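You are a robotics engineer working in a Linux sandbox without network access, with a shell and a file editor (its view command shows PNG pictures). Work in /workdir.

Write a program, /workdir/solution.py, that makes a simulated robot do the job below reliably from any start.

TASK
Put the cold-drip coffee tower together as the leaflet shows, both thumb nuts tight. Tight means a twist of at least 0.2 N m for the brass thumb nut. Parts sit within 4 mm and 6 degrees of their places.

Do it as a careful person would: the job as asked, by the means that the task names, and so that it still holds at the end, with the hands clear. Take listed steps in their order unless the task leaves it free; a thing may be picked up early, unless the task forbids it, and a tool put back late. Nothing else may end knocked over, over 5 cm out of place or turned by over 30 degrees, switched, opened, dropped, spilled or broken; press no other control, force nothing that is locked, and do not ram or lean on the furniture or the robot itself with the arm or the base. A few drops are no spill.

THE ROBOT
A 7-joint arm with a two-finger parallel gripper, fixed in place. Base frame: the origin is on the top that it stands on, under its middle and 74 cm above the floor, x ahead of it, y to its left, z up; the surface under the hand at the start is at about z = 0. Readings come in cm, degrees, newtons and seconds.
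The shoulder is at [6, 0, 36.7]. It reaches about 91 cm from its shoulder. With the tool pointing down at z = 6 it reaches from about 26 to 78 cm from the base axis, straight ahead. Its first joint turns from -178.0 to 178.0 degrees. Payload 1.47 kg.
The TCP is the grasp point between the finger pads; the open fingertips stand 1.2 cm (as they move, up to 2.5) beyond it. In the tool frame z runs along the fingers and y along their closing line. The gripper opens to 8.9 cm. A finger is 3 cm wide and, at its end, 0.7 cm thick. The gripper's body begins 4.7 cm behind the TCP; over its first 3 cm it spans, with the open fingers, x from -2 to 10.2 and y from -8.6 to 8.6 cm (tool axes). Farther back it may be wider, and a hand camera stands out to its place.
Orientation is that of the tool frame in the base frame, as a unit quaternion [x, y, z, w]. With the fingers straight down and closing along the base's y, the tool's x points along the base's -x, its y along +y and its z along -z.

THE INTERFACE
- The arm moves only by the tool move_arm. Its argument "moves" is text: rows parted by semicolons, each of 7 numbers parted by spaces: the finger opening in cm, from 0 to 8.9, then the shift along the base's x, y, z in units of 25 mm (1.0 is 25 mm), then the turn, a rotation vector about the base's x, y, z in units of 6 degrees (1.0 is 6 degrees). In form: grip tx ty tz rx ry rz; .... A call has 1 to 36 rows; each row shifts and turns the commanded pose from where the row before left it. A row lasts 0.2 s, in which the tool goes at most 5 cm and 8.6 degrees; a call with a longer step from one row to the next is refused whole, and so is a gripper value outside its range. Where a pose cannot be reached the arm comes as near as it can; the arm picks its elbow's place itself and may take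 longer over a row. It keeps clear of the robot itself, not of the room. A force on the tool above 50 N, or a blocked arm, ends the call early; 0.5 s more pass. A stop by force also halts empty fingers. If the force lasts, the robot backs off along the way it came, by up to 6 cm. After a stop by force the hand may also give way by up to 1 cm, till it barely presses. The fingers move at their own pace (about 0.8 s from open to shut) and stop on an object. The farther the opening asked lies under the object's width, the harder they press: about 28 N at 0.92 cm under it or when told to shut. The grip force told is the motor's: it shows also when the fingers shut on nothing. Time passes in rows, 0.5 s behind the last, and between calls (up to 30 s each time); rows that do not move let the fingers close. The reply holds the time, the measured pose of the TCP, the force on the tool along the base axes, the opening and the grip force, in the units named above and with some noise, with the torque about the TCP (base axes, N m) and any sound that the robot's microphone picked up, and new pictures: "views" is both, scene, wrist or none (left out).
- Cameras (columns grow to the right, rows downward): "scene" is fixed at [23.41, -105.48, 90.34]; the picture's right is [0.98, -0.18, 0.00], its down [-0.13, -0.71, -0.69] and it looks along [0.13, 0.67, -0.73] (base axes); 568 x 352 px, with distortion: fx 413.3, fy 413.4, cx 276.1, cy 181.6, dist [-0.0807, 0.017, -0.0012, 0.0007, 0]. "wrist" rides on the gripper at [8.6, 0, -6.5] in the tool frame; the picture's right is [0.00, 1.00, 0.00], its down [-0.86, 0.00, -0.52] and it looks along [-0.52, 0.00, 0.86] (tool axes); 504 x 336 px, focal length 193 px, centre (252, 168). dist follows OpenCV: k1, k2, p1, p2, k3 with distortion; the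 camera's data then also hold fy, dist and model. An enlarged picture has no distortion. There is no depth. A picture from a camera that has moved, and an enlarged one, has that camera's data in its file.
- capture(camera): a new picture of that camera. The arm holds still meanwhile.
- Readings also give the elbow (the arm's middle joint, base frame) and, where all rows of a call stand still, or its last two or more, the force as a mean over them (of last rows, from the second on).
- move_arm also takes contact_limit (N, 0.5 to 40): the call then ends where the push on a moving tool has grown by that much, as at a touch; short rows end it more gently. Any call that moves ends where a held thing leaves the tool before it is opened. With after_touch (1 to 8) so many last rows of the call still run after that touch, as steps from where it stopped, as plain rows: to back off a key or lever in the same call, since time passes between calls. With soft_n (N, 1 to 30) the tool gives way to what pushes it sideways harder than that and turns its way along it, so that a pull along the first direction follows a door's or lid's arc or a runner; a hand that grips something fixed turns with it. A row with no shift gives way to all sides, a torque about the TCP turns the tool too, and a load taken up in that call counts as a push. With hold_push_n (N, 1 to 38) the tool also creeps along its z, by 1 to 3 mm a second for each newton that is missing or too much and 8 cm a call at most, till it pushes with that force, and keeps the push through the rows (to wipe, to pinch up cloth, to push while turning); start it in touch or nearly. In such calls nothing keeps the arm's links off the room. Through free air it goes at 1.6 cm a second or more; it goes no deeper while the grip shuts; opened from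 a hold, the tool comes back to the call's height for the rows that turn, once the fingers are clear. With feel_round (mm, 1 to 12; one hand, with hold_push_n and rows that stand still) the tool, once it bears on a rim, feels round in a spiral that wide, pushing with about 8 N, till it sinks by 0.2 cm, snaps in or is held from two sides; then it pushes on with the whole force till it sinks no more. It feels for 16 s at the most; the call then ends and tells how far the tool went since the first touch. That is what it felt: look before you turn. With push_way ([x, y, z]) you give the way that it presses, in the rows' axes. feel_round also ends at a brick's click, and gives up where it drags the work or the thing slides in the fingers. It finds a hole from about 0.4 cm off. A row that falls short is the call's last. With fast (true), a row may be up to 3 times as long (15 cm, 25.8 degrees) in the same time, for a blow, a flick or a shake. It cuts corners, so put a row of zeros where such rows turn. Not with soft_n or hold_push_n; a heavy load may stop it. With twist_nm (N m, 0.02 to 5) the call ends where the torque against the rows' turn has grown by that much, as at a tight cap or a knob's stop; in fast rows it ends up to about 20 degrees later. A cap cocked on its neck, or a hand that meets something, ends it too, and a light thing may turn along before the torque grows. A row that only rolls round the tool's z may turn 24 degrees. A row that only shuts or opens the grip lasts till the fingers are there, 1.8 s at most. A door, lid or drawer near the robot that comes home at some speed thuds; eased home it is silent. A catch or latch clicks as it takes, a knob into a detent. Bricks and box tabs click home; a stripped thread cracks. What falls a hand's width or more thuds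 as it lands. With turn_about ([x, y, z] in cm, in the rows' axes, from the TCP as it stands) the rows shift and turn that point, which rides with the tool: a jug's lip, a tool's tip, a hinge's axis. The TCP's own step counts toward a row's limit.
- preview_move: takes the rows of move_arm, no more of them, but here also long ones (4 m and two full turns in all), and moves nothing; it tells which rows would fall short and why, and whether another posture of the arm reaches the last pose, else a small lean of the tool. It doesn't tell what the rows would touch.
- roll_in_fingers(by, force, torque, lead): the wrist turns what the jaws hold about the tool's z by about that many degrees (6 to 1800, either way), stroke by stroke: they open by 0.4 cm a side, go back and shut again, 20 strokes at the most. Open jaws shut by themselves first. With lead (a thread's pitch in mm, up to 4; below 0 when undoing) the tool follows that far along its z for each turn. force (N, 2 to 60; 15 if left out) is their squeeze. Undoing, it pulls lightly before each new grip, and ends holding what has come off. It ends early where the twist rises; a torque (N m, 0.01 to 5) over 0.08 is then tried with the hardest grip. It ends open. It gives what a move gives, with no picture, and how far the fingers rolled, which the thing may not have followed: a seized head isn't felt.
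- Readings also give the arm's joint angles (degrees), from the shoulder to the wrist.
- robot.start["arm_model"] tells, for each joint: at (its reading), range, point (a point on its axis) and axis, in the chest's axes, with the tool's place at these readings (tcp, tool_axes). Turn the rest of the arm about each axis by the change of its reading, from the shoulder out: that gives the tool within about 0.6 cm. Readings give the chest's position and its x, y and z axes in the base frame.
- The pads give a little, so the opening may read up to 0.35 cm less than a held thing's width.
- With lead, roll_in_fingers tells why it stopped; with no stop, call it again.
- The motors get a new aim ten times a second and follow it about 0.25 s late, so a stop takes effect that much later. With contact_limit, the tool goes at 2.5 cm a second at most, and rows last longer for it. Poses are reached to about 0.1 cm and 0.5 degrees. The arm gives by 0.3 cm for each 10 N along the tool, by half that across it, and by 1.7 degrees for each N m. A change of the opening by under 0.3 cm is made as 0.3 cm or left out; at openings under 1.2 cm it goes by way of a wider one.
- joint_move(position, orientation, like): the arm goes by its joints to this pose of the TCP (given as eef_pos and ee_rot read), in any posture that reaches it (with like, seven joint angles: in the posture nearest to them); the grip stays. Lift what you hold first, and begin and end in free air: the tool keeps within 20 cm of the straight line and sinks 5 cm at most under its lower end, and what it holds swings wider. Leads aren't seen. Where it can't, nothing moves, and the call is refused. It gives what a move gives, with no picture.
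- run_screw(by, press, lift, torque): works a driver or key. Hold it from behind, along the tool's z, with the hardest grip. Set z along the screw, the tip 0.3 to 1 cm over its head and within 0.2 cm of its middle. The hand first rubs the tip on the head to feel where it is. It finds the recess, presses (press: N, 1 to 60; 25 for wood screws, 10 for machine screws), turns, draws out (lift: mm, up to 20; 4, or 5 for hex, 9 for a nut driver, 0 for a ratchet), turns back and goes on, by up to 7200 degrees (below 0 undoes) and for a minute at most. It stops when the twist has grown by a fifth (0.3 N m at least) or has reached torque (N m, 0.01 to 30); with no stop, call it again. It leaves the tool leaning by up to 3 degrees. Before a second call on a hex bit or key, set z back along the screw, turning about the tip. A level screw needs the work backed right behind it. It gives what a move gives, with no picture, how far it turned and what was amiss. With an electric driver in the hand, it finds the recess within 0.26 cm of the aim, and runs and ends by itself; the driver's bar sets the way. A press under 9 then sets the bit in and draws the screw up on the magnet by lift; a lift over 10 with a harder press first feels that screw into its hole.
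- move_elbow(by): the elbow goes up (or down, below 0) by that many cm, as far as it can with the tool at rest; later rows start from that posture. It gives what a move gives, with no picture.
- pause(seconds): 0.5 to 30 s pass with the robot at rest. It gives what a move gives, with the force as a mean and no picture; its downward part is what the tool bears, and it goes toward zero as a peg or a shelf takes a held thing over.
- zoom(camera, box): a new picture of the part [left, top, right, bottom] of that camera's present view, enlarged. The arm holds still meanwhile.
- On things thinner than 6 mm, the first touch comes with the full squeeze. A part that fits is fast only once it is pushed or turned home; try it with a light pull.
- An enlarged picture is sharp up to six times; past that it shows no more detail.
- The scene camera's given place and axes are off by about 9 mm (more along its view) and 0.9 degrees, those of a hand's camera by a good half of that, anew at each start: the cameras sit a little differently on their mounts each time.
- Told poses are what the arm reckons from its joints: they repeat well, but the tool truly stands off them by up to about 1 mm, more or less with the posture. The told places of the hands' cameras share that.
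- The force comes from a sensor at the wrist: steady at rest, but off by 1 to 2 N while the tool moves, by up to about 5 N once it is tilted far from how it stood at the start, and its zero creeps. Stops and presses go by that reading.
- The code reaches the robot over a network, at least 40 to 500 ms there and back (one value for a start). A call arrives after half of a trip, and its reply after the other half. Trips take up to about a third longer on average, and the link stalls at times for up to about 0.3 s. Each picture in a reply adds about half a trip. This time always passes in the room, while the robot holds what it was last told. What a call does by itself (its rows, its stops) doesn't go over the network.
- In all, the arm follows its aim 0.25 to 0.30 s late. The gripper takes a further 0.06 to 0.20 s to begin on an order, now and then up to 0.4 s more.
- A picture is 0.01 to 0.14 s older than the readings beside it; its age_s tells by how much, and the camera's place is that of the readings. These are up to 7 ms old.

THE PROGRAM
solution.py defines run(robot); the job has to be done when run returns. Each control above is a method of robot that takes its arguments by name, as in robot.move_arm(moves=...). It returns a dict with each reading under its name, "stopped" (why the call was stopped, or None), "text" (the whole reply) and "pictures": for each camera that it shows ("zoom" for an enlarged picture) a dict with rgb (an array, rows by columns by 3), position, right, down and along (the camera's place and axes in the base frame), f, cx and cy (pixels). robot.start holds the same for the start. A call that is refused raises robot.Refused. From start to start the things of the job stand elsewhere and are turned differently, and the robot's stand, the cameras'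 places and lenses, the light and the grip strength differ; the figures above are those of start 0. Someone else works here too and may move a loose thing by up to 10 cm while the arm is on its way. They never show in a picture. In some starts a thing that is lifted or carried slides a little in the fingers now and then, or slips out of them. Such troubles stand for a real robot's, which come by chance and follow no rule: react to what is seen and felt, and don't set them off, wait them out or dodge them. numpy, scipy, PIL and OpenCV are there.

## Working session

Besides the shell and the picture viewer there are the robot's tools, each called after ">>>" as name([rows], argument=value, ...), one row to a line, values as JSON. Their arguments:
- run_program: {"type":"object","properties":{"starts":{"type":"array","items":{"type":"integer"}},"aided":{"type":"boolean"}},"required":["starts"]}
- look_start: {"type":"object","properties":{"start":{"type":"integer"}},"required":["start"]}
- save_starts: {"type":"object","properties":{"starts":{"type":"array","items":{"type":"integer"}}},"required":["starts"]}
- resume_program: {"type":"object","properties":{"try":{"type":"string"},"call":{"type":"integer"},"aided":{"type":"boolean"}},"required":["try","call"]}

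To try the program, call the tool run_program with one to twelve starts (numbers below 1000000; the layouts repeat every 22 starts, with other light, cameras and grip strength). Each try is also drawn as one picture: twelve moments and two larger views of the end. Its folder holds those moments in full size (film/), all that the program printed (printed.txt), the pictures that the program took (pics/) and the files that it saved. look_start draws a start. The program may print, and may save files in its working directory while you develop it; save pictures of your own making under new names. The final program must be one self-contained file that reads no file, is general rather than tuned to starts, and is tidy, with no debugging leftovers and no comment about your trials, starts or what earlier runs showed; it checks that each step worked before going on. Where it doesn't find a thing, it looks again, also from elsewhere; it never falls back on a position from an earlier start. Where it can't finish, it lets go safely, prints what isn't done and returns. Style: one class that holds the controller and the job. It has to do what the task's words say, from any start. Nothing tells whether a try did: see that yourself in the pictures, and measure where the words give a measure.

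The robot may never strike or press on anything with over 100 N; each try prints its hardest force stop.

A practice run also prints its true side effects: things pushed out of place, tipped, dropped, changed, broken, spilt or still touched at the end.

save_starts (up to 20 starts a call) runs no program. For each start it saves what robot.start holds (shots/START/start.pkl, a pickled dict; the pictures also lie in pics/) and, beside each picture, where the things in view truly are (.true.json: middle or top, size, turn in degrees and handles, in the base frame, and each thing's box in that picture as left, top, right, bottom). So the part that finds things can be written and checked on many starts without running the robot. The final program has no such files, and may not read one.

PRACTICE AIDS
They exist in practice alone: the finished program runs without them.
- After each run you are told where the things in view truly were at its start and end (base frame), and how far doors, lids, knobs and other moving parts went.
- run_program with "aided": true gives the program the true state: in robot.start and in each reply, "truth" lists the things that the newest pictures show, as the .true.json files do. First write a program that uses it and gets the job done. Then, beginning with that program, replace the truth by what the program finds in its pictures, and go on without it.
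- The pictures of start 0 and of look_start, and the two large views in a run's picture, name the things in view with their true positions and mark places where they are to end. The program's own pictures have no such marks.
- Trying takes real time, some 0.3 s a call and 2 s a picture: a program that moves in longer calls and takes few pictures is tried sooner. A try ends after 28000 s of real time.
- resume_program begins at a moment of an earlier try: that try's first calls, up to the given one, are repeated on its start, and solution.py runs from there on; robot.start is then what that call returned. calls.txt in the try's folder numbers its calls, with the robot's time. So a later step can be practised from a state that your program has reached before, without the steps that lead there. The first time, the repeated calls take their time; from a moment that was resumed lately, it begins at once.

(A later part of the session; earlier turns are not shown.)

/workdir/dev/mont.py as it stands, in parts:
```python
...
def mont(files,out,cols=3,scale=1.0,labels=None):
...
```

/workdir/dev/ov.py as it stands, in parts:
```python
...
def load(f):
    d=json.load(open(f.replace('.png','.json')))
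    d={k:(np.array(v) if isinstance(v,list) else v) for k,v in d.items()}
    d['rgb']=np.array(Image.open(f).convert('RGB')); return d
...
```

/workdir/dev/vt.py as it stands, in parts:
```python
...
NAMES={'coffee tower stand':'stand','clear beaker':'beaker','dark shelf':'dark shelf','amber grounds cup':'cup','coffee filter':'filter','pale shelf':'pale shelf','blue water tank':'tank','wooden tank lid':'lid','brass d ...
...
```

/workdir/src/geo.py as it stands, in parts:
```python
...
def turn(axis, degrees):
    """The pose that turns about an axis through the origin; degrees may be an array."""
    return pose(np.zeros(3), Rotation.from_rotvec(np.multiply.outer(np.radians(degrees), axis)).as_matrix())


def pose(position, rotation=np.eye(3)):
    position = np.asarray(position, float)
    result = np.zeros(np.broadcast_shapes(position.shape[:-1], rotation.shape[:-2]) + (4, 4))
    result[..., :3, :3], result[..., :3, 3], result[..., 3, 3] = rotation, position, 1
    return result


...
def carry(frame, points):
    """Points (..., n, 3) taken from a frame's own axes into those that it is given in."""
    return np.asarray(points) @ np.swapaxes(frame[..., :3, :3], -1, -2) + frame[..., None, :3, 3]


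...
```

View /workdir/v/a.png

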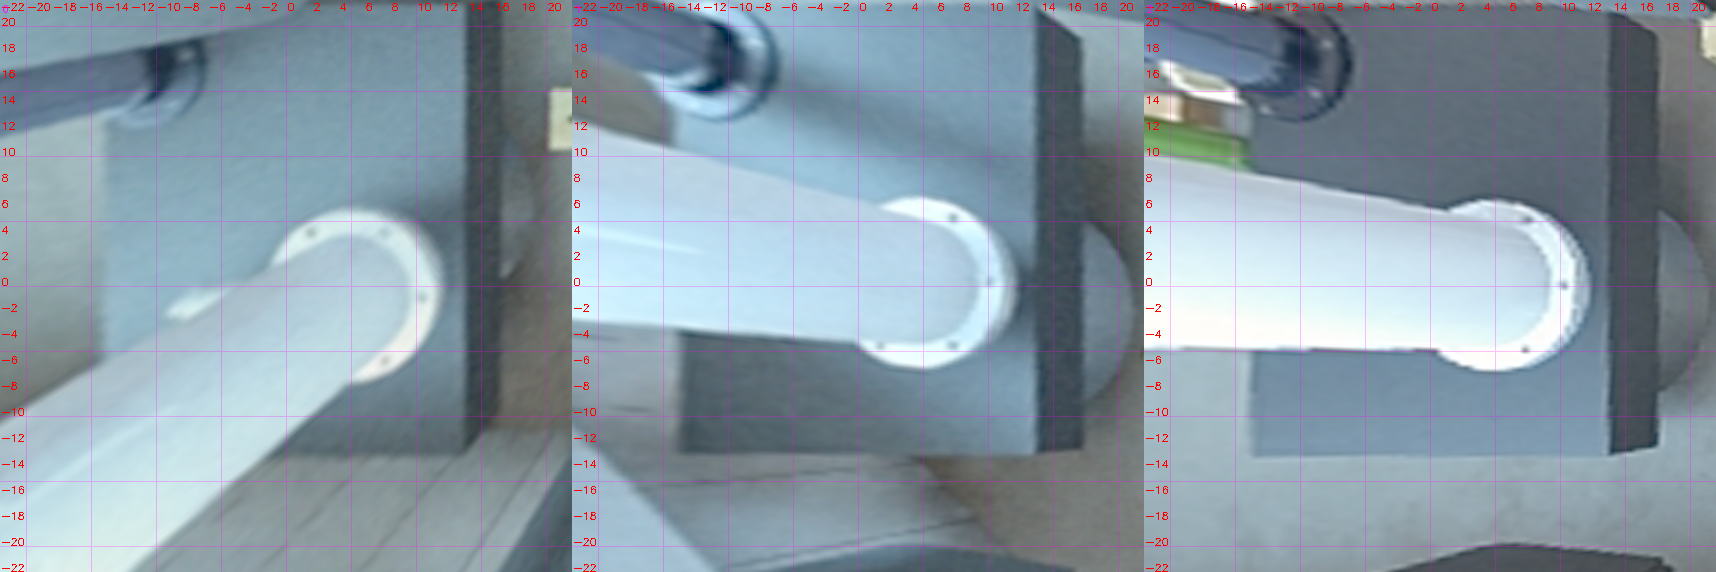

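```bash
cd /workdir && ls -la . src dev runs | head -80 && cat src/geo.py
```

```text
.:
total 40
drwxr-xr-x  9 agent agent 4096 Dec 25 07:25 .
drwxr-xr-x 22 root  root  4096 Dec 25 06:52 ..
drwxr-xr-x  3 agent agent 4096 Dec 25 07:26 dev
drwxr-xr-x  2 agent agent 4096 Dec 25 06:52 pics
drwxr-xr-x 15 agent agent 4096 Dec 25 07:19 runs
drwxr-xr-x 21 agent agent 4096 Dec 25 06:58 shots
-rw-r--r--  1 agent agent 1819 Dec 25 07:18 solution.py
drwxr-xr-x  2 agent agent 4096 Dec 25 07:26 src
drwxr-xr-x  3 agent agent 4096 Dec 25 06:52 start0
drwxr-xr-x  2 agent agent 4096 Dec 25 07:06 v

dev:
total 32
drwxr-xr-x 3 agent agent 4096 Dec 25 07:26 .
drwxr-xr-x 9 agent agent 4096 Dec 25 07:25 ..
drwxr-xr-x 2 agent agent 4096 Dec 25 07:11 __pycache__
-rw-r--r-- 1 agent agent 2982 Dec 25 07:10 lib0.py
-rw-r--r-- 1 agent agent  747 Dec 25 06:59 mont.py
-rw-r--r-- 1 agent agent 1396 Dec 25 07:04 ov.py
-rw-r--r-- 1 agent agent  876 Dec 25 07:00 stats.py
-rw-r--r-- 1 agent agent 1352 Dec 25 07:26 vt.py

runs:
total 60
drwxr-xr-x 15 agent agent 4096 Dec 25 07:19 .
drwxr-xr-x  9 agent agent 4096 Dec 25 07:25 ..
drwxr-xr-x  3 agent agent 4096 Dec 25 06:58 002_start1
drwxr-xr-x  4 agent agent 4096 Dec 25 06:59 003_start1
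drwxr-xr-x  4 agent agent 4096 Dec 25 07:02 004_start1
drwxr-xr-x  4 agent agent 4096 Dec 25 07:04 005_start1
drwxr-xr-x  4 agent agent 4096 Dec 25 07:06 006_start1
drwxr-xr-x  4 agent agent 4096 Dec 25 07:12 007_start18
drwxr-xr-x  4 agent agent 4096 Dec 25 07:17 008_start18
drwxr-xr-x  4 agent agent 4096 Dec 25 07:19 009_start0
drwxr-xr-x  4 agent agent 4096 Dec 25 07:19 009_start13
drwxr-xr-x  4 agent agent 4096 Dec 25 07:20 009_start15
drwxr-xr-x  4 agent agent 4096 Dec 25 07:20 009_start16
drwxr-xr-x  4 agent agent 4096 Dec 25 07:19 009_start3
drwxr-xr-x  4 agent agent 4096 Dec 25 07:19 009_start8

src:
total 32
drwxr-xr-x 2 agent agent 4096 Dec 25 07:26 .
drwxr-xr-x 9 agent agent 4096 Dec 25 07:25 ..
-rw-r--r-- 1 agent agent 6148 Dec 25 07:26 c_vision.py
-rw-r--r-- 1 agent agent 8911 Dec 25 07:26 geo.py
-rw-r--r-- 1 agent agent  742 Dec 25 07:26 hand.py
import itertools
from types import SimpleNamespace as Record

import cv2
import numpy as np
from scipy import ndimage
from scipy.spatial.transform import Rotation

# Lengths are in cm and angles in degrees. A pose is a 4 x 4 matrix.
EX, EY, EZ = np.eye(3)


def shape(solids, rims=(), walls=(), frames=(), glass=()):
    """A part in its own frame: origin under its middle, z up, x along it.

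    solids and glass: (x, z0, z1, half length or radius, half width or 0 for a cylinder)
    rims: circles (x, z, radius); walls: cylinder sides (x, z0, z1, radius);
    frames: level rectangles (z, half length, half width)
    """
    return Record(opaque=list(solids), solids=list(solids) + list(glass), rims=list(rims), walls=list(walls),
                  frames=list(frames), height=max(s[2] for s in list(solids) + list(glass)))


def shelf(middle_hole, end_hole):
    return shape([(0, 0, 1.4, 8.7, 2.8)], [(0, 1.4, middle_hole)] + [(x, 1.4, end_hole) for x in POSTS],
                 frames=[(1.4, 8.7, 2.8), (0, 8.7, 2.8)])


POSTS = (-6.8, 6.8)
POST_STEPS = ((2.3, 11.4, 0.95), (11.4, 21.4, 0.63), (21.4, 24.2, 0.39))
SHAPES = {
    "stand": shape([(0, 0, 0.4, 9.8, 6.1), (0, 0.4, 2.3, 9.5, 5.8)]
                   + [(x, *step, 0) for x in POSTS for step in POST_STEPS],
                   [(0, 2.7, 3.45), (0, 2.7, 3.15)] + [(x, z, r) for x in POSTS for _, z, r in POST_STEPS[:2]]
                   + [(x, 24.2, 0.3) for x in POSTS],
                   [(x, *step) for x in POSTS for step in POST_STEPS]),
    "beaker": shape([], [(0, 6.8, 2.9), (0, 6.8, 2.68), (0, 0, 2.9)], [(0, 0, 6.8, 2.9)], glass=[(0, 0, 6.8, 2.9, 0)]),
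    "dark shelf": shelf(1.85, 0.72),
    "cup": shape([(0, 0, 2.6, 1.7, 0)], [(0, 7.4, 2.5), (0, 7.4, 2.28), (0, 2.6, 2.5)], [(0, 2.6, 7.4, 2.5)],
                 glass=[(0, 2.6, 7.4, 2.5, 0)]),
    "filter": shape([(0, 0, 0.2, 2.05, 0), (0, 0.2, 4.5, 0.25, 0), (0, 4.5, 6.0, 0.7, 0)],
                    [(0, 0.2, 2.05), (0, 5.8, 0.7), (0, 4.5, 0.7)], [(0, 0.2, 4.5, 0.25), (0, 4.5, 5.8, 0.7)]),
    "pale shelf": shelf(1.85, 0.46),
    "nut": shape([(0, 0, 0.45, 0.9, 0), (0, 0.45, 1.6, 1.35, 0)], [(0, 1.6, 0.43), (0, 1.55, 1.31), (0, 0.5, 1.31)],
                 [(0, 0.5, 1.55, 1.33)]),
    "tank": shape([(0, 0, 2.6, 1.7, 0)], [(0, 9.2, 2.9), (0, 9.2, 2.68), (0, 2.6, 2.9)], [(0, 2.6, 9.2, 2.9)],
                  glass=[(0, 2.6, 9.2, 2.9, 0)]),
    "lid": shape([(0, 0, 0.7, 2.55, 0), (0, 0.7, 1.9, 2.9, 0)],
                 [(0, 1.8, 2.9), (0, 0.7, 2.9), (0, 1.9, 0.55), (0, 1.75, 0.4)], [(0, 0.7, 1.8, 2.9)]),
    "valve": shape([(0, 0, 7.1, 0.25, 0), (0, 7.1, 8.7, 1.1, 0)], [(0, 7.1, 1.07), (0, 8.7, 1.07)],
                   [(0, 0.7, 7.1, 0.25), (0, 7.1, 8.7, 1.09)]),
    "holder": shape([(0, 0, 4.0, 2.6, 2.6)], [(0, 4.0, 0.4)], frames=[(4.0, 2.6, 2.6), (0, 2.6, 2.6)]),
}


def turn(axis, degrees):
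    """The pose that turns about an axis through the origin; degrees may be an array."""
    return pose(np.zeros(3), Rotation.from_rotvec(np.multiply.outer(np.radians(degrees), axis)).as_matrix())


def pose(position, rotation=np.eye(3)):
    position = np.asarray(position, float)
    result = np.zeros(np.broadcast_shapes(position.shape[:-1], rotation.shape[:-2]) + (4, 4))
    result[..., :3, :3], result[..., :3, 3], result[..., 3, 3] = rotation, position, 1
    return result


def inverse(frame):
    return np.linalg.inv(frame)


def carry(frame, points):
    """Points (..., n, 3) taken from a frame's own axes into those that it is given in."""
    return np.asarray(points) @ np.swapaxes(frame[..., :3, :3], -1, -2) + frame[..., None, :3, 3]


def nudge(frame, twist):
    """A pose shifted by twist[:3] and turned about its own origin by the rotation vector twist[3:]."""
    spin = Rotation.from_rotvec(np.radians(twist[..., 3:])).as_matrix()
    return pose(frame[..., :3, 3] + twist[..., :3], spin @ frame[..., :3, :3])


def twist_between(first, second):
    spin = Rotation.from_matrix(second[:3, :3] @ first[:3, :3].T).as_rotvec()
    return np.r_[second[:3, 3] - first[:3, 3], np.degrees(spin)]


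def unit(vectors):
    return vectors / (np.linalg.norm(vectors, axis=-1, keepdims=True) + 1e-12)


def wrap(degrees):
    return (degrees + 180) % 360 - 180


def depth_in(solid, points):
    """Signed distance from a solid of points given in its part's frame."""
    x, z0, z1, hx, hy = solid
    up = np.abs(points[..., 2] - (z0 + z1) / 2) - (z1 - z0) / 2
    if hy:
        sides = [np.abs(points[..., 0] - x) - hx, np.abs(points[..., 1]) - hy, up]
    else:
        sides = [np.hypot(points[..., 0] - x, points[..., 1]) - hx, up]
    return np.sqrt(sum(np.maximum(s, 0) ** 2 for s in sides)) + np.minimum(np.maximum.reduce(sides), 0)


def hidden_by(solid, points, eye, grow):
    """Whether the solid lies between each point and the eye, all given in its part's frame."""
    x, z0, z1, hx, hy = solid
    start, way = points - [x, 0, (z0 + z1) / 2], eye - points + 1e-9
    half = np.array([hx, hy or hx, (z1 - z0) / 2]) + grow
    near, far = np.sort([(-half - start) / way, (half - start) / way], axis=0)
    enter, leave = np.maximum(near.max(axis=1), 0), np.minimum(far.min(axis=1), 1)
    if not hy:
        a, b = (way[:, :2] ** 2).sum(axis=1), (start * way)[:, :2].sum(axis=1)
        root = np.sqrt(np.maximum(b * b - a * ((start[:, :2] ** 2).sum(axis=1) - half[0] ** 2), 0))
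        enter, leave = np.maximum(enter, (-b - root) / a), np.minimum(leave, (-b + root) / a)
    return leave > enter


def outline(model, eye, spacing):
    """Points along a part's edges as seen from the eye, and the edges' directions there."""
    points, ways = [], []

    def line(a, b):
        count = max(int(np.linalg.norm(np.subtract(b, a)) / spacing), 3)
        points.append(np.linspace(a, b, count + 2)[1:-1])
        ways.append(np.tile(unit(np.subtract(b, a)), (count, 1)))

    for x, z, radius in model.rims:
        angle = np.linspace(0, 2 * np.pi, max(int(2 * np.pi * radius / spacing), 16), endpoint=False)
        ring = np.c_[np.cos(angle), np.sin(angle), 0 * angle]
        points.append([x, 0, z] + radius * ring)
        ways.append(np.cross(EZ, ring))
    for x, z0, z1, radius in model.walls:
        off = np.hypot(eye[0] - x, eye[1])
        if off > 2 * radius:
            for side in (-1, 1):
                angle = np.arctan2(eye[1], eye[0] - x) + side * np.arccos(radius / off)
                foot = [x + radius * np.cos(angle), radius * np.sin(angle)]
                line(foot + [z0], foot + [z1])
    for z, hx, hy in model.frames:
        corners = [(hx, hy, z), (-hx, hy, z), (-hx, -hy, z), (hx, -hy, z)]
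        for a, b in zip(corners, corners[1:] + corners[:1]):
            line(a, b)
    return np.concatenate(points), np.concatenate(ways)


def sample(image, pixels):
    """The image read between its pixels; zero outside of it."""
    flat = (pixels.reshape(-1, pixels.shape[-2], 2) - 0.5).astype(np.float32)
    values = [cv2.remap(image, flat[i:i + 30000], None, cv2.INTER_LINEAR) for i in range(0, len(flat), 30000)]
    return np.concatenate(values).reshape(pixels.shape[:-1] + image.shape[2:])


def edge_field(image, blur, faint=1.5):
    """Edge directions as (cos, sin) of the doubled angle; the length nears 1 on any clear edge."""
    smooth = cv2.GaussianBlur(image, (0, 0), blur)
    gx, gy = (cv2.Sobel(smooth, -1, dx, 1 - dx, scale=blur / 8) for dx in (1, 0))
    energy = (gx * gx + gy * gy).mean(axis=2)
    level = energy + 0.5 * cv2.GaussianBlur(energy, (0, 0), 2 * blur) + faint ** 2
    return 1.3 * np.dstack([(gx * gx - gy * gy).mean(axis=2), 2 * (gx * gy).mean(axis=2)]) / level[..., None]


def edge_peaks(image, pixels, normals, reach):
    """Across each edge point: the offsets at which the image has an edge, and how clear each is."""
    offsets = np.arange(-reach - 3, reach + 3.1, 0.5)
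    across = pixels[:, None] + offsets[:, None] * normals[:, None]
    along = (normals[:, ::-1] * [1, -1])[:, None]
    profile = np.mean([sample(image, across + step * along) for step in (-1.5, 0, 1.5)], axis=0)
    slope = 2 * np.sqrt((ndimage.gaussian_filter1d(profile, 1.6, axis=1, order=1) ** 2).mean(axis=2)) + 1e-6
    before, here, after = slope[:, 5:-7], slope[:, 6:-6], slope[:, 7:-5]
    peak = (here > before) & (here >= after)
    exact = offsets[6:-6] + peak * 0.25 * (before - after) / np.minimum(before - 2 * here + after, -1e-6)
    rival = ndimage.maximum_filter1d(slope, 13, axis=1)[:, 6:-6]
    return exact, peak * here ** 2 / (here ** 2 + 2.5 ** 2) * here / rival


def shape_of(name):
    return SHAPES[name.rstrip(" 12")]


def grid(*spans):
    """All sums of multiples of the vectors in spans, each given as (vector, reach, step)."""
    ranges = [np.outer(np.arange(-round(reach / step), round(reach / step) + 1) * step, vector)
              for vector, reach, step in spans]
    return np.array([sum(parts) for parts in itertools.product(*ranges)])
```

```bash
cd /workdir && cat src/hand.py src/c_vision.py dev/vt.py dev/lib0.py dev/ov.py dev/mont.py && cat solution.py
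```

```text
LENS = pose([8.64, 0, -6.43]) @ turn(EY, -31.15) @ turn(EZ, 90)
WIDE_F, WIDE_SIZE = 192.8, np.array([504, 336])
LEVEL = np.eye(6)[[0, 1, 5]]


def fingertip(opening):
    """How far the fingertips stand beyond the TCP at an opening."""
    return np.sqrt(5.5 ** 2 - (opening / 2 - 0.9) ** 2) - 3.0


def finger_solids(opening):
    """The fingers and their links, in the tool frame turned so that x runs along the closing line."""
    tip, half = fingertip(opening), opening / 2
    return [(side * (half + out), tip - back, tip - front, hx, hy) for side in (-1, 1)
            for out, back, front, hx, hy in ((0.35, 3.9, 0, 0.35, 1.6), (1.0, 3.9, 0.9, 0.35, 0.85),
                                             (1.4, 7.5, 3.7, 1.5, 1.4))]

    # ---- measuring parts in the hand camera's pictures

    def as_view(self, picture):
        axes = Rotation.from_matrix(np.c_[picture["right"], picture["down"], picture["along"]]).as_matrix()
        return Record(image=picture["rgb"].astype(np.float32), tool=pose(picture["position"], axes) @ inverse(LENS),
                      f=picture["f"], centre=np.array([picture["cx"], picture["cy"]]), fields={},
                      opening=self.reading["gripper_width"], held=self.held and (self.held, self.in_hand))

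    def eye(self, view):
        return (view.tool @ self.lens)[:3, 3]

    def project(self, view, points):
        local = carry(inverse(view.tool @ self.lens), points)
        return view.centre + view.f * local[..., :2] / np.maximum(local[..., 2:], 0.5)

    def pixels_per_cm(self, view, point):
        return view.f / max(carry(inverse(view.tool @ self.lens), [point])[0, 2], 1.0)

    def shown(self, view, points, name=None, place=None):
        """Which of the points, on the named part at that place, lie in the picture with nothing before them."""
        blockers = [(finger_solids(view.opening), view.tool @ turn(EZ, 90), 0.12)]
        if name:
            blockers.append((shape_of(name).opaque, place, -0.04))
        if view.held and view.held[0] != name:
            blockers.append((shape_of(view.held[0]).solids, view.tool @ view.held[1], 0.4))
        blockers += [(shape_of(other).opaque, at, -0.04) for other, at in self.parts.items()
                     if other != name and np.linalg.norm((at[:3, 3] - points[0])[:2]) < 25]
        pixels = self.project(view, points)
        free = ((pixels > 3) & (pixels < np.array(view.image.shape[1::-1]) - 3)).all(axis=1)
        for solids, frame, grow in blockers:
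            local = carry(inverse(frame), np.vstack([points[free], self.eye(view)]))
            hidden = np.zeros(len(local) - 1, bool)
            for solid in solids:
                hidden |= hidden_by(solid, local[:-1], local[-1], grow)
            free[free] = ~hidden
        return free

    def edges(self, name, place, view, spacing):
        """A part's edge points that a view shows: in the room, in the picture, and their normals there."""
        points, ways = outline(shape_of(name), carry(inverse(place), [self.eye(view)])[0], spacing)
        points, ways = carry(place, points), ways @ place[:3, :3].T
        keep = self.shown(view, points, name, place)
        points, ways = points[keep], ways[keep]
        pixels = self.project(view, points)
        tangent = unit(self.project(view, points + 0.01 * ways) - pixels)
        return points, pixels, tangent[:, ::-1] * [1, -1]

    def search(self, name, places, shifts, views, step):
        """Of all places, each moved by every shift: the one whose edges match the views best."""
        best = (-np.inf, places[0])
        for place in places:
            total, count = np.zeros(len(shifts)), 10
            for view in views:
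                points, _, normals = self.edges(name, place, view, 0.6)
                if len(points):
                    blur = max(0.8, round(1.2 * step * self.pixels_per_cm(view, places[0][:3, 3])) / 2)
                    if blur not in view.fields:
                        view.fields[blur] = edge_field(view.image, blur)
                    field = sample(view.fields[blur], self.project(view, points + shifts[:, None]))
                    doubled = np.c_[normals[:, 0] ** 2 - normals[:, 1] ** 2, 2 * normals.prod(axis=1)]
                    total, count = total + np.einsum("snk,nk->s", field, doubled), count + len(points)
            if total.max() / count > best[0]:
                best = (total.max() / count, pose(shifts[total.argmax()]) @ place)
        return best[1]

    def refine(self, name, place, views, freedom, with_lens=False, slack=(0.12, 0.06, 0.03)):
        """Slide a part along the twists in freedom till its edges lie on those in the views.

        Gives the place and the share of its edges that were found. With with_lens, the
        camera's seat on the hand is fitted along with it.
        """
        for width in slack:
            terms = []
            for view in views:
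                points, pixels, normals = self.edges(name, place, view, 0.25)
                if len(points) < 8:
                    continue
                scale = view.f / carry(inverse(view.tool @ self.lens), points)[:, 2]
                spread = np.maximum(width * scale, 0.6)
                offsets, clear = edge_peaks(view.image, pixels, normals, np.ceil(2.5 * spread.max()))
                pull = np.stack([((self.project(view, points + 0.01 * axis) - pixels) * normals).sum(axis=1) / 0.01
                                 for axis in np.eye(3)], axis=1)
                slopes = np.c_[pull, np.radians(np.cross(points - place[:3, 3], pull))] @ freedom.T
                if with_lens:
                    axes = view.tool[:3, :3]
                    slopes = np.c_[slopes, -pull @ axes, -np.radians(np.cross(points - self.eye(view), pull)) @ axes]
                terms.append((slopes / spread[:, None], offsets / spread[:, None], clear))
            if not terms:
                return place, 0.0
            change = np.zeros(terms[0][0].shape[1])
            for _ in range(8):
                normal, push, found = 0.05 * np.eye(len(change)), 0, []
                for slopes, offsets, clear in terms:
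                    votes = clear * np.exp(-0.5 * (offsets - (slopes @ change)[:, None]) ** 2)
                    mass = votes.sum(axis=1)
                    weight = mass / (mass + 0.15)
                    normal = normal + slopes.T @ (slopes * weight[:, None])
                    push = push + slopes.T @ (weight * (votes * offsets).sum(axis=1) / (mass + 1e-9))
                    found.append(votes.max(axis=1))
                change = np.linalg.solve(normal, push)
            place = nudge(place, change[:len(freedom)] @ freedom)
            if with_lens:
                self.lens = nudge(self.lens, change[len(freedom):])
        found = np.concatenate(found)
        return place, float(np.minimum(2 * found, 1).sum() / (len(found) + 10))
import sys,pickle,json,glob,time
sys.path.insert(0,'/workdir/dev')
from mont import mont
src=''.join(open(f'/workdir/src/{n}.py').read() for n in ('geo','hand'))+'\nclass V:\n'+''.join(open(f'/workdir/src/{n}.py').read() for n in ('c_vision','c_find') if glob.glob(f'/workdir/src/{n}.py'))
exec(src)
NAMES={'coffee tower stand':'stand','clear beaker':'beaker','dark shelf':'dark shelf','amber grounds cup':'cup','coffee filter':'filter','pale shelf':'pale shelf','blue water tank':'tank','wooden tank lid':'lid','brass drip valve':'valve','brass thumb nut':'nut','wooden valve holder':'holder'}
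def truth_of(things):
    out={};k=0
    for t in things:
        n=NAMES.get(t['name'])
        if not n: continue
        if n=='nut': k+=1; n=f'nut {k}'
        c=np.array(t['centre'],float)
        if n=='valve': out[n]=t
        else: out[n]=pose(c-[0,0,t['size'][2]/2 if c[2]-t['size'][2]/2>.15 else c[2]])@turn(EZ,t['yaw'])
    return out
def new():
    v=V(); v.lens=LENS.copy(); v.parts={}; v.held=None; v.in_hand=None; v.reading={'gripper_width':8.88}; return v
def draw(v,view,items,k=1):
    im=cv2.resize(view.image.astype(np.uint8),None,fx=k,fy=k,interpolation=cv2.INTER_CUBIC)
    for n,T in items:
        for p in v.edges(n,T,view,.25)[1]: cv2.circle(im,(int((p[0]*k-.5)*8),int((p[1]*k-.5)*8)),5,(255,0,255),-1,cv2.LINE_AA,3)
    return im
import numpy as np, json
from scipy.spatial.transform import Rotation as Rot
def Rz(a): return Rot.from_euler('z',a,degrees=True).as_matrix()
def down(yaw,tilt=0):
    # yaw: heading of the camera's view (tool -x); tilt>0 leans the fingers toward that heading
    return Rz(yaw)@Rot.from_euler('y',-tilt,degrees=True).as_matrix()@np.diag([-1.,1,-1])
def project(pic,P):
    P=np.atleast_2d(P)-pic['position']
    x=P@pic['right']/(P@pic['along']); y=P@pic['down']/(P@pic['along'])
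    if 'dist' in pic:
        k1,k2,p1,p2,k3=pic['dist']; r=x*x+y*y; g=1+k1*r+k2*r*r+k3*r**3
        x,y=x*g+2*p1*x*y+p2*(r+2*x*x),y*g+p1*(r+2*y*y)+2*p2*x*y
    return np.c_[pic['cx']+pic['f']*x,pic['cy']+pic.get('fy',pic['f'])*y]
class B:
    def __init__(s,robot):
        s.r=robot; s.last=robot.start; s.grip=min(8.9,robot.start['gripper_width']); s.scene=robot.start['pictures'].get('scene'); s.w0=robot.start['pictures'].get('wrist')
    @property
    def p(s): return np.array(s.last['eef_pos'])
    @property
    def R(s): return Rot.from_quat(s.last['ee_rot']).as_matrix()
    def go(s,p=None,R=None,grip=None,step=4.0,rstep=7,**kw):
        p=s.p if p is None else np.array(p,float); R=s.R if R is None else R
        if grip is not None: s.grip=grip
        d=p-s.p; rv=np.degrees(Rot.from_matrix(R@s.R.T).as_rotvec())
        n=max(1,int(np.ceil(max(np.linalg.norm(d)/step,np.linalg.norm(rv)/rstep))))
        row=' '.join('%.4f'%v for v in [s.grip,*(d/n/2.5),*(rv/n/6)])
        while n>0:
            k=min(n,36); n-=k
            s.last=s.r.move_arm(moves=';'.join([row]*k),**kw)
            if s.last['stopped']: print('STOP',s.last['stopped']); break
        return s.last
    def jm(s,p,R,**kw):
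        s.last=s.r.joint_move(position=[float(v) for v in p],orientation=[float(v) for v in Rot.from_matrix(R).as_quat()],**kw)
        return s.last
    def zs(s,P,rad):
        u=project(s.scene,P)[0]; h=s.scene['f']*rad/np.linalg.norm(P-s.scene['position'])
        return s.r.zoom(camera='scene',box=[int(max(0,u[0]-h)),int(max(0,u[1]-h)),int(min(568,u[0]+h)),int(min(352,u[1]+h))])
    def wcam(s):
        R=s.R
        return dict(position=s.p+R@[8.6,0,-6.5],right=R@[0,1,0],down=R@[-.8554,0,-.5179],along=R@[-.5179,0,.8554],f=192.8,cx=252,cy=168)
    def zw(s,P,rad):
        c=s.wcam(); u=project(c,P)[0]; h=c['f']*rad/((P-c['position'])@c['along'])
        return s.r.zoom(camera='wrist',box=[int(max(0,u[0]-h)),int(max(0,u[1]-h)),int(min(504,u[0]+h)),int(min(336,u[1]+h))])
def frames(start,q):
    m=start['arm_model']; T=np.eye(4); T[:3,3]=start['chest position']; out=[]
    for i in range(7):
        R=Rot.from_rotvec(np.array(m['axis'][i])/np.linalg.norm(m['axis'][i])*np.radians(q[i]-m['at'][i])).as_matrix(); p=np.array(m['point'][i])
        M=np.eye(4); M[:3,:3]=R; M[:3,3]=p-R@p; T=T@M
        out.append((T[:3,:3]@p+T[:3,3],T[:3,:3]@np.array(m['axis'][i])))
    return out,T[:3,:3]@m['tcp']+T[:3,3],Rot.from_matrix(T[:3,:3]@np.array(m['tool_axes']).T).as_matrix()
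import json,numpy as np,cv2,sys
sys.path.insert(0,'/workdir/dev')
from lib0 import *
from PIL import Image
def load(f):
    d=json.load(open(f.replace('.png','.json')))
    d={k:(np.array(v) if isinstance(v,list) else v) for k,v in d.items()}
    d['rgb']=np.array(Image.open(f).convert('RGB')); return d
def rect(pic,O,U,V,ur,vr,ppc=30,grid=1,gamma=1):
    us=np.arange(ur[0],ur[1],1/ppc); vs=np.arange(vr[1],vr[0],-1/ppc)
    uu,vv=np.meshgrid(us,vs)
    P=O+uu.reshape(-1,1)*U+vv.reshape(-1,1)*V
    m=project(pic,P).reshape(*uu.shape,2).astype(np.float32)-0.5
    im=cv2.remap(pic['rgb'],m[...,0],m[...,1],cv2.INTER_CUBIC)
    im=(255*(im/255.)**gamma).astype(np.uint8)
    if grid:
        o=im.copy()
        for u in range(int(np.ceil(ur[0])),int(ur[1])+1):
            x=int(round((u-ur[0])*ppc))
            if u%grid==0: cv2.line(o,(x,0),(x,o.shape[0]),(255,0,255) if u%5==0 else (255,255,0),1)
            if u%2==0: cv2.putText(im,str(u),(x+1,10),0,.35,(255,0,0)); cv2.putText(o,str(u),(x+1,10),0,.35,(255,0,0))
        for v in range(int(np.ceil(vr[0])),int(vr[1])+1):
            y=int(round((vr[1]-v)*ppc))
            if v%grid==0: cv2.line(o,(0,y),(o.shape[1],y),(255,0,255) if v%5==0 else (255,255,0),1)
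            if v%2==0: cv2.putText(im,str(v),(1,y-1),0,.35,(255,0,0)); cv2.putText(o,str(v),(1,y-1),0,.35,(255,0,0))
        im=cv2.addWeighted(im,.75,o,.25,0)
    return im
import sys
from PIL import Image, ImageDraw
def mont(files,out,cols=3,scale=1.0,labels=None):
    ims=[Image.open(f).convert('RGB') if isinstance(f,str) else Image.fromarray(f) for f in files]
    w=int(max(i.width for i in ims)*scale);h=int(max(i.height for i in ims)*scale)
    rows=(len(ims)+cols-1)//cols
    M=Image.new('RGB',(w*cols,h*rows))
    for k,i in enumerate(ims):
        i=i.resize((int(i.width*scale),int(i.height*scale)),Image.LANCZOS)
        ImageDraw.Draw(i).text((3,3),labels[k] if labels else (files[k][-30:] if isinstance(files[k],str) else str(k)),fill=(255,0,255))
        M.paste(i,((k%cols)*w,(k//cols)*h))
    M.save(out)
if __name__=='__main__':
    mont(sys.argv[4:],sys.argv[1],int(sys.argv[2]),float(sys.argv[3]))
import sys,pickle,time; sys.path.insert(0,'/workdir/dev')
from lib0 import *
def pol(r,az,z): return np.array([6+r*np.cos(np.radians(az)),r*np.sin(np.radians(az)),z])
def cam_out(az,rel=0,tilt=0): return Rz(az)@Rot.from_euler('y',-tilt,degrees=True).as_matrix()@Rz(rel)@np.diag([1.,-1,-1])
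def run(robot):
    b=B(robot); log=[]; t0=time.time()
    def st(n): print(n,b.last['time'],b.last['eef_pos'],b.last['joint angles'],b.last['stopped'],round(time.time()-t0,1))
    def keep(tag,r):
        pic=list(r['pictures'].values())[0]
        log.append(dict(tag=tag,pic=pic,**{k:b.last[k] for k in ('eef_pos','ee_rot','joint angles','gripper_width')}))
    def zoom(tag,box): keep(tag,robot.zoom(camera='wrist',box=box))
    s=b.scene; g=s['position']-s['along']*s['position'][2]/s['along'][2]
    az=np.degrees(np.arctan2(g[1],g[0]-6)); print(g,az)
    st('start')
    b.go(b.p+[0,0,38-b.p[2]])
    a0=np.degrees(np.arctan2(b.p[1],b.p[0]-6))
    b.go(pol(42,(az+a0)/2,38),Rz((az-a0)/2)@b.R); b.go(pol(42,az,38),Rz((az-a0)/2)@b.R); st('there')
    sg=np.sign(b.last['joint angles'][6])
    b.go(R=Rz(sg*100)@b.R,rstep=8.5); b.go(R=cam_out(az),rstep=8.5); st('out')
    b.last=robot.move_elbow(by=30); st('elbow')
    for k,(r,da,z,t) in enumerate(((42,0,38,0),(45,20,38,10),(72,0,38,31),(45,-20,38,10))):
        b.go(pol(r,az+da,z),cam_out(az+da,0,t)); st('station')
        keep(f'wide{k}',robot.capture(camera='wrist'))
        if k in (0,2):
            y=0 if k==0 else 50
            zoom(f'tile{k}',[20,y,272,y+168]); zoom(f'tile{k}',[232,y,484,y+168])
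        if k==2:
            zoom('finger',[60,190,228,302]); zoom('finger',[276,190,444,302])
            b.go(grip=3.0); b.last=robot.pause(seconds=0.5); zoom('finger',[168,175,336,287]); b.go(grip=8.9)
    pickle.dump((robot.start,log),open('log.pkl','wb'))
```

View /workdir/start0/pics/000_scene.png

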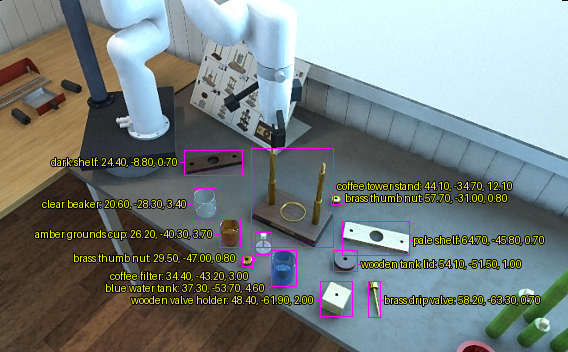

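```bash
cd /workdir && ls v shots/0 shots/0/pics runs/009_start0 runs/009_start0/pics && cat dev/stats.py && python3 -c "
import json
d=json.load(open([f for f in __import__('glob').glob('shots/0/pics/*scene*true.json')+__import__('glob').glob('shots/0/*true.json')][0]))
print(json.dumps(d)[:3000])
"
```

```text
runs/009_start0:
calls.txt
film
film.png
log.pkl
pics
printed.txt
solution.py

runs/009_start0/pics:
000_scene.json
000_scene.png
000_wrist.json
000_wrist.png
009_wrist.json
009_wrist.png
010_zoom.json
010_zoom.png
011_zoom.json
011_zoom.png
014_wrist.json
014_wrist.png
016_wrist.json
016_wrist.png
017_zoom.json
017_zoom.png
018_zoom.json
018_zoom.png
019_zoom.json
019_zoom.png
020_zoom.json
020_zoom.png
024_zoom.json
024_zoom.png
028_wrist.json
028_wrist.png

shots/0:
pics
start.pkl

shots/0/pics:
000_scene.json
000_scene.png
000_scene.true.json
000_wrist.json
000_wrist.png
000_wrist.true.json

v:
a.png
b.png
c.png
import json,glob,pickle,numpy as np,collections
S=collections.defaultdict(list)
for s in range(22):
    try: t=json.load(open(f'shots/{s}/pics/000_scene.true.json'))
    except: continue
    d=pickle.load(open(f'shots/{s}/start.pkl','rb'))
    st=[x for x in t['things'] if 'stand' in x['name']][0]
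    print(s,len(t['things']),'eef',d['eef_pos'],d['ee_rot'],'stand',st['centre'],st['yaw'],'cam',d['pictures']['scene']['position'],d['pictures']['scene']['f'],d['pictures']['wrist']['f'],d['pictures']['wrist']['rgb'].shape,d['pictures']['scene']['rgb'].shape,'chest',d['chest position'])
    for x in t['things']: S[x['name']].append((s,x))
for n,l in S.items():
    print(n,len(l),set(tuple(x['size']) for s,x in l),set(x['tilt'] for s,x in l),set(x['centre'][2] for s,x in l), set(k for s,x in l for k in x))
    print('   r',[int(np.hypot(*x['centre'][:2])) for s,x in l])
{"time_s": 0.0, "things": [{"name": "coffee tower stand", "centre": [44.1, -34.7, 12.1], "size": [19.6, 12.2, 24.2], "yaw": -40.0, "tilt": 0, "foot_top_z": [0.0, 24.2], "box": [251, 148, 333, 247]}, {"name": "clear beaker", "centre": [20.6, -28.3, 3.4], "size": [5.8, 5.8, 6.8], "yaw": -139.0, "tilt": 0, "foot_top_z": [0.0, 6.8], "box": [193, 188, 217, 219]}, {"name": "dark shelf", "centre": [24.4, -8.8, 0.7], "size": [17.4, 5.6, 1.4], "yaw": 6.0, "tilt": 0, "foot_top_z": [0.0, 1.4], "box": [184, 150, 242, 175]}, {"name": "amber grounds cup", "centre": [26.2, -40.3, 3.7], "size": [5.0, 5.0, 7.4], "yaw": 59.0, "tilt": 0, "foot_top_z": [0.0, 7.4], "box": [219, 219, 240, 247]}, {"name": "coffee filter", "centre": [34.4, -43.2, 3.0], "size": [4.1, 4.1, 6.0], "yaw": 123.0, "tilt": 0, "foot_top_z": [0.0, 6.0], "box": [255, 232, 271, 254]}, {"name": "pale shelf", "centre": [64.7, -45.8, 0.7], "size": [17.4, 5.6, 1.4], "yaw": -26.0, "tilt": 0, "foot_top_z": [0.0, 1.4], "box": [342, 221, 409, 255]}, {"name": "blue water tank", "centre": [37.3, -53.7, 4.6], "size": [5.8, 5.8, 9.2], "yaw": 146.0, "tilt": 0, "foot_top_z": [0.0, 9.2], "box": [271, 250, 296, 286]}, {"name": "wooden tank lid", "centre": [54.1, -51.5, 1.0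], "size": [5.8, 5.8, 1.9], "yaw": -138.0, "tilt": 0, "foot_top_z": [0.0, 1.9], "box": [333, 250, 357, 271]}, {"name": "brass drip valve", "centre": [58.2, -63.3, 0.7], "size": [2.2, 2.2, 8.7], "yaw": 170.0, "tilt": 83, "foot_top_z": [-1.0, 2.5], "box": [368, 281, 380, 317]}, {"name": "brass thumb nut", "centre": [29.5, -47.0, 0.8], "size": [2.7, 2.7, 1.6], "yaw": 146.0, "tilt": 0, "foot_top_z": [0.0, 1.6], "box": [242, 255, 252, 266]}, {"name": "brass thumb nut", "centre": [57.7, -31.0, 0.8], "size": [2.7, 2.7, 1.6], "yaw": 131.0, "tilt": 0, "foot_top_z": [0.0, 1.6], "box": [331, 195, 341, 204]}, {"name": "wooden valve holder", "centre": [48.4, -61.9, 2.0], "size": [5.2, 5.2, 4.0], "yaw": -40.0, "tilt": 0, "foot_top_z": [0.0, 4.0], "box": [320, 281, 352, 316]}]}
```

```bash
cd /workdir && cat > dev/plan.py <<'E'
import sys; sys.path.insert(0,'/workdir/dev')
from vt import *
ims=[]
for s in [0,1,2,3,4,5,6,7,8,9,10,11,12,13,15,16,17,18,19]:
    th=json.load(open(f'/workdir/shots/{s}/pics/000_scene.true.json'))['things']
    im=np.full((330,330,3),255,np.uint8); k=3.2
    st=[t for t in th if 'stand' in t['name']][0]
    az=np.degrees(np.arctan2(st['centre'][1],st['centre'][0]-6))
    T=turn(EZ,-az)@pose([-6,0,0])
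    P=lambda p:(int(165-k*carry(T,[[p[0],p[1],0]])[0,1]),int(310-k*carry(T,[[p[0],p[1],0]])[0,0]))
    for r in (20,71.8,85): cv2.circle(im,P((6,0)),int(r*k),(200,200,200),1)
    cv2.polylines(im,[np.array([P(p) for p in ((-14,-13),(14,-13),(14,21),(-14,21))])],True,(0,0,0))
    for t in th:
        c=np.array(t['centre']); sz=t['size']; R=turn(EZ,t['yaw']); n=NAMES.get(t['name'],t['name'][:6])
        if n in('beaker','cup','tank','lid','nut','filter'): cv2.circle(im,P(c),int(sz[0]/2*k),(255,0,0),1)
        else:
            if n=='valve': sz=[8.7,2.2]
            cv2.polylines(im,[np.array([P(c+R[:3,:3]@[a*sz[0]/2,b*sz[1]/2,0]) for a,b in((1,1),(1,-1),(-1,-1),(-1,1))])],True,(0,0,255))
        cv2.putText(im,n[:4],P(c),0,.33,(0,100,0))
    cv2.putText(im,f'{s} az{az:.0f}',(3,12),0,.45,(0,0,0))
    ims.append(im)
mont(ims,'/workdir/v/a.png',5,1.0,labels=['']*len(ims))
E
python3 dev/plan.py
```

```text
(no output)
```

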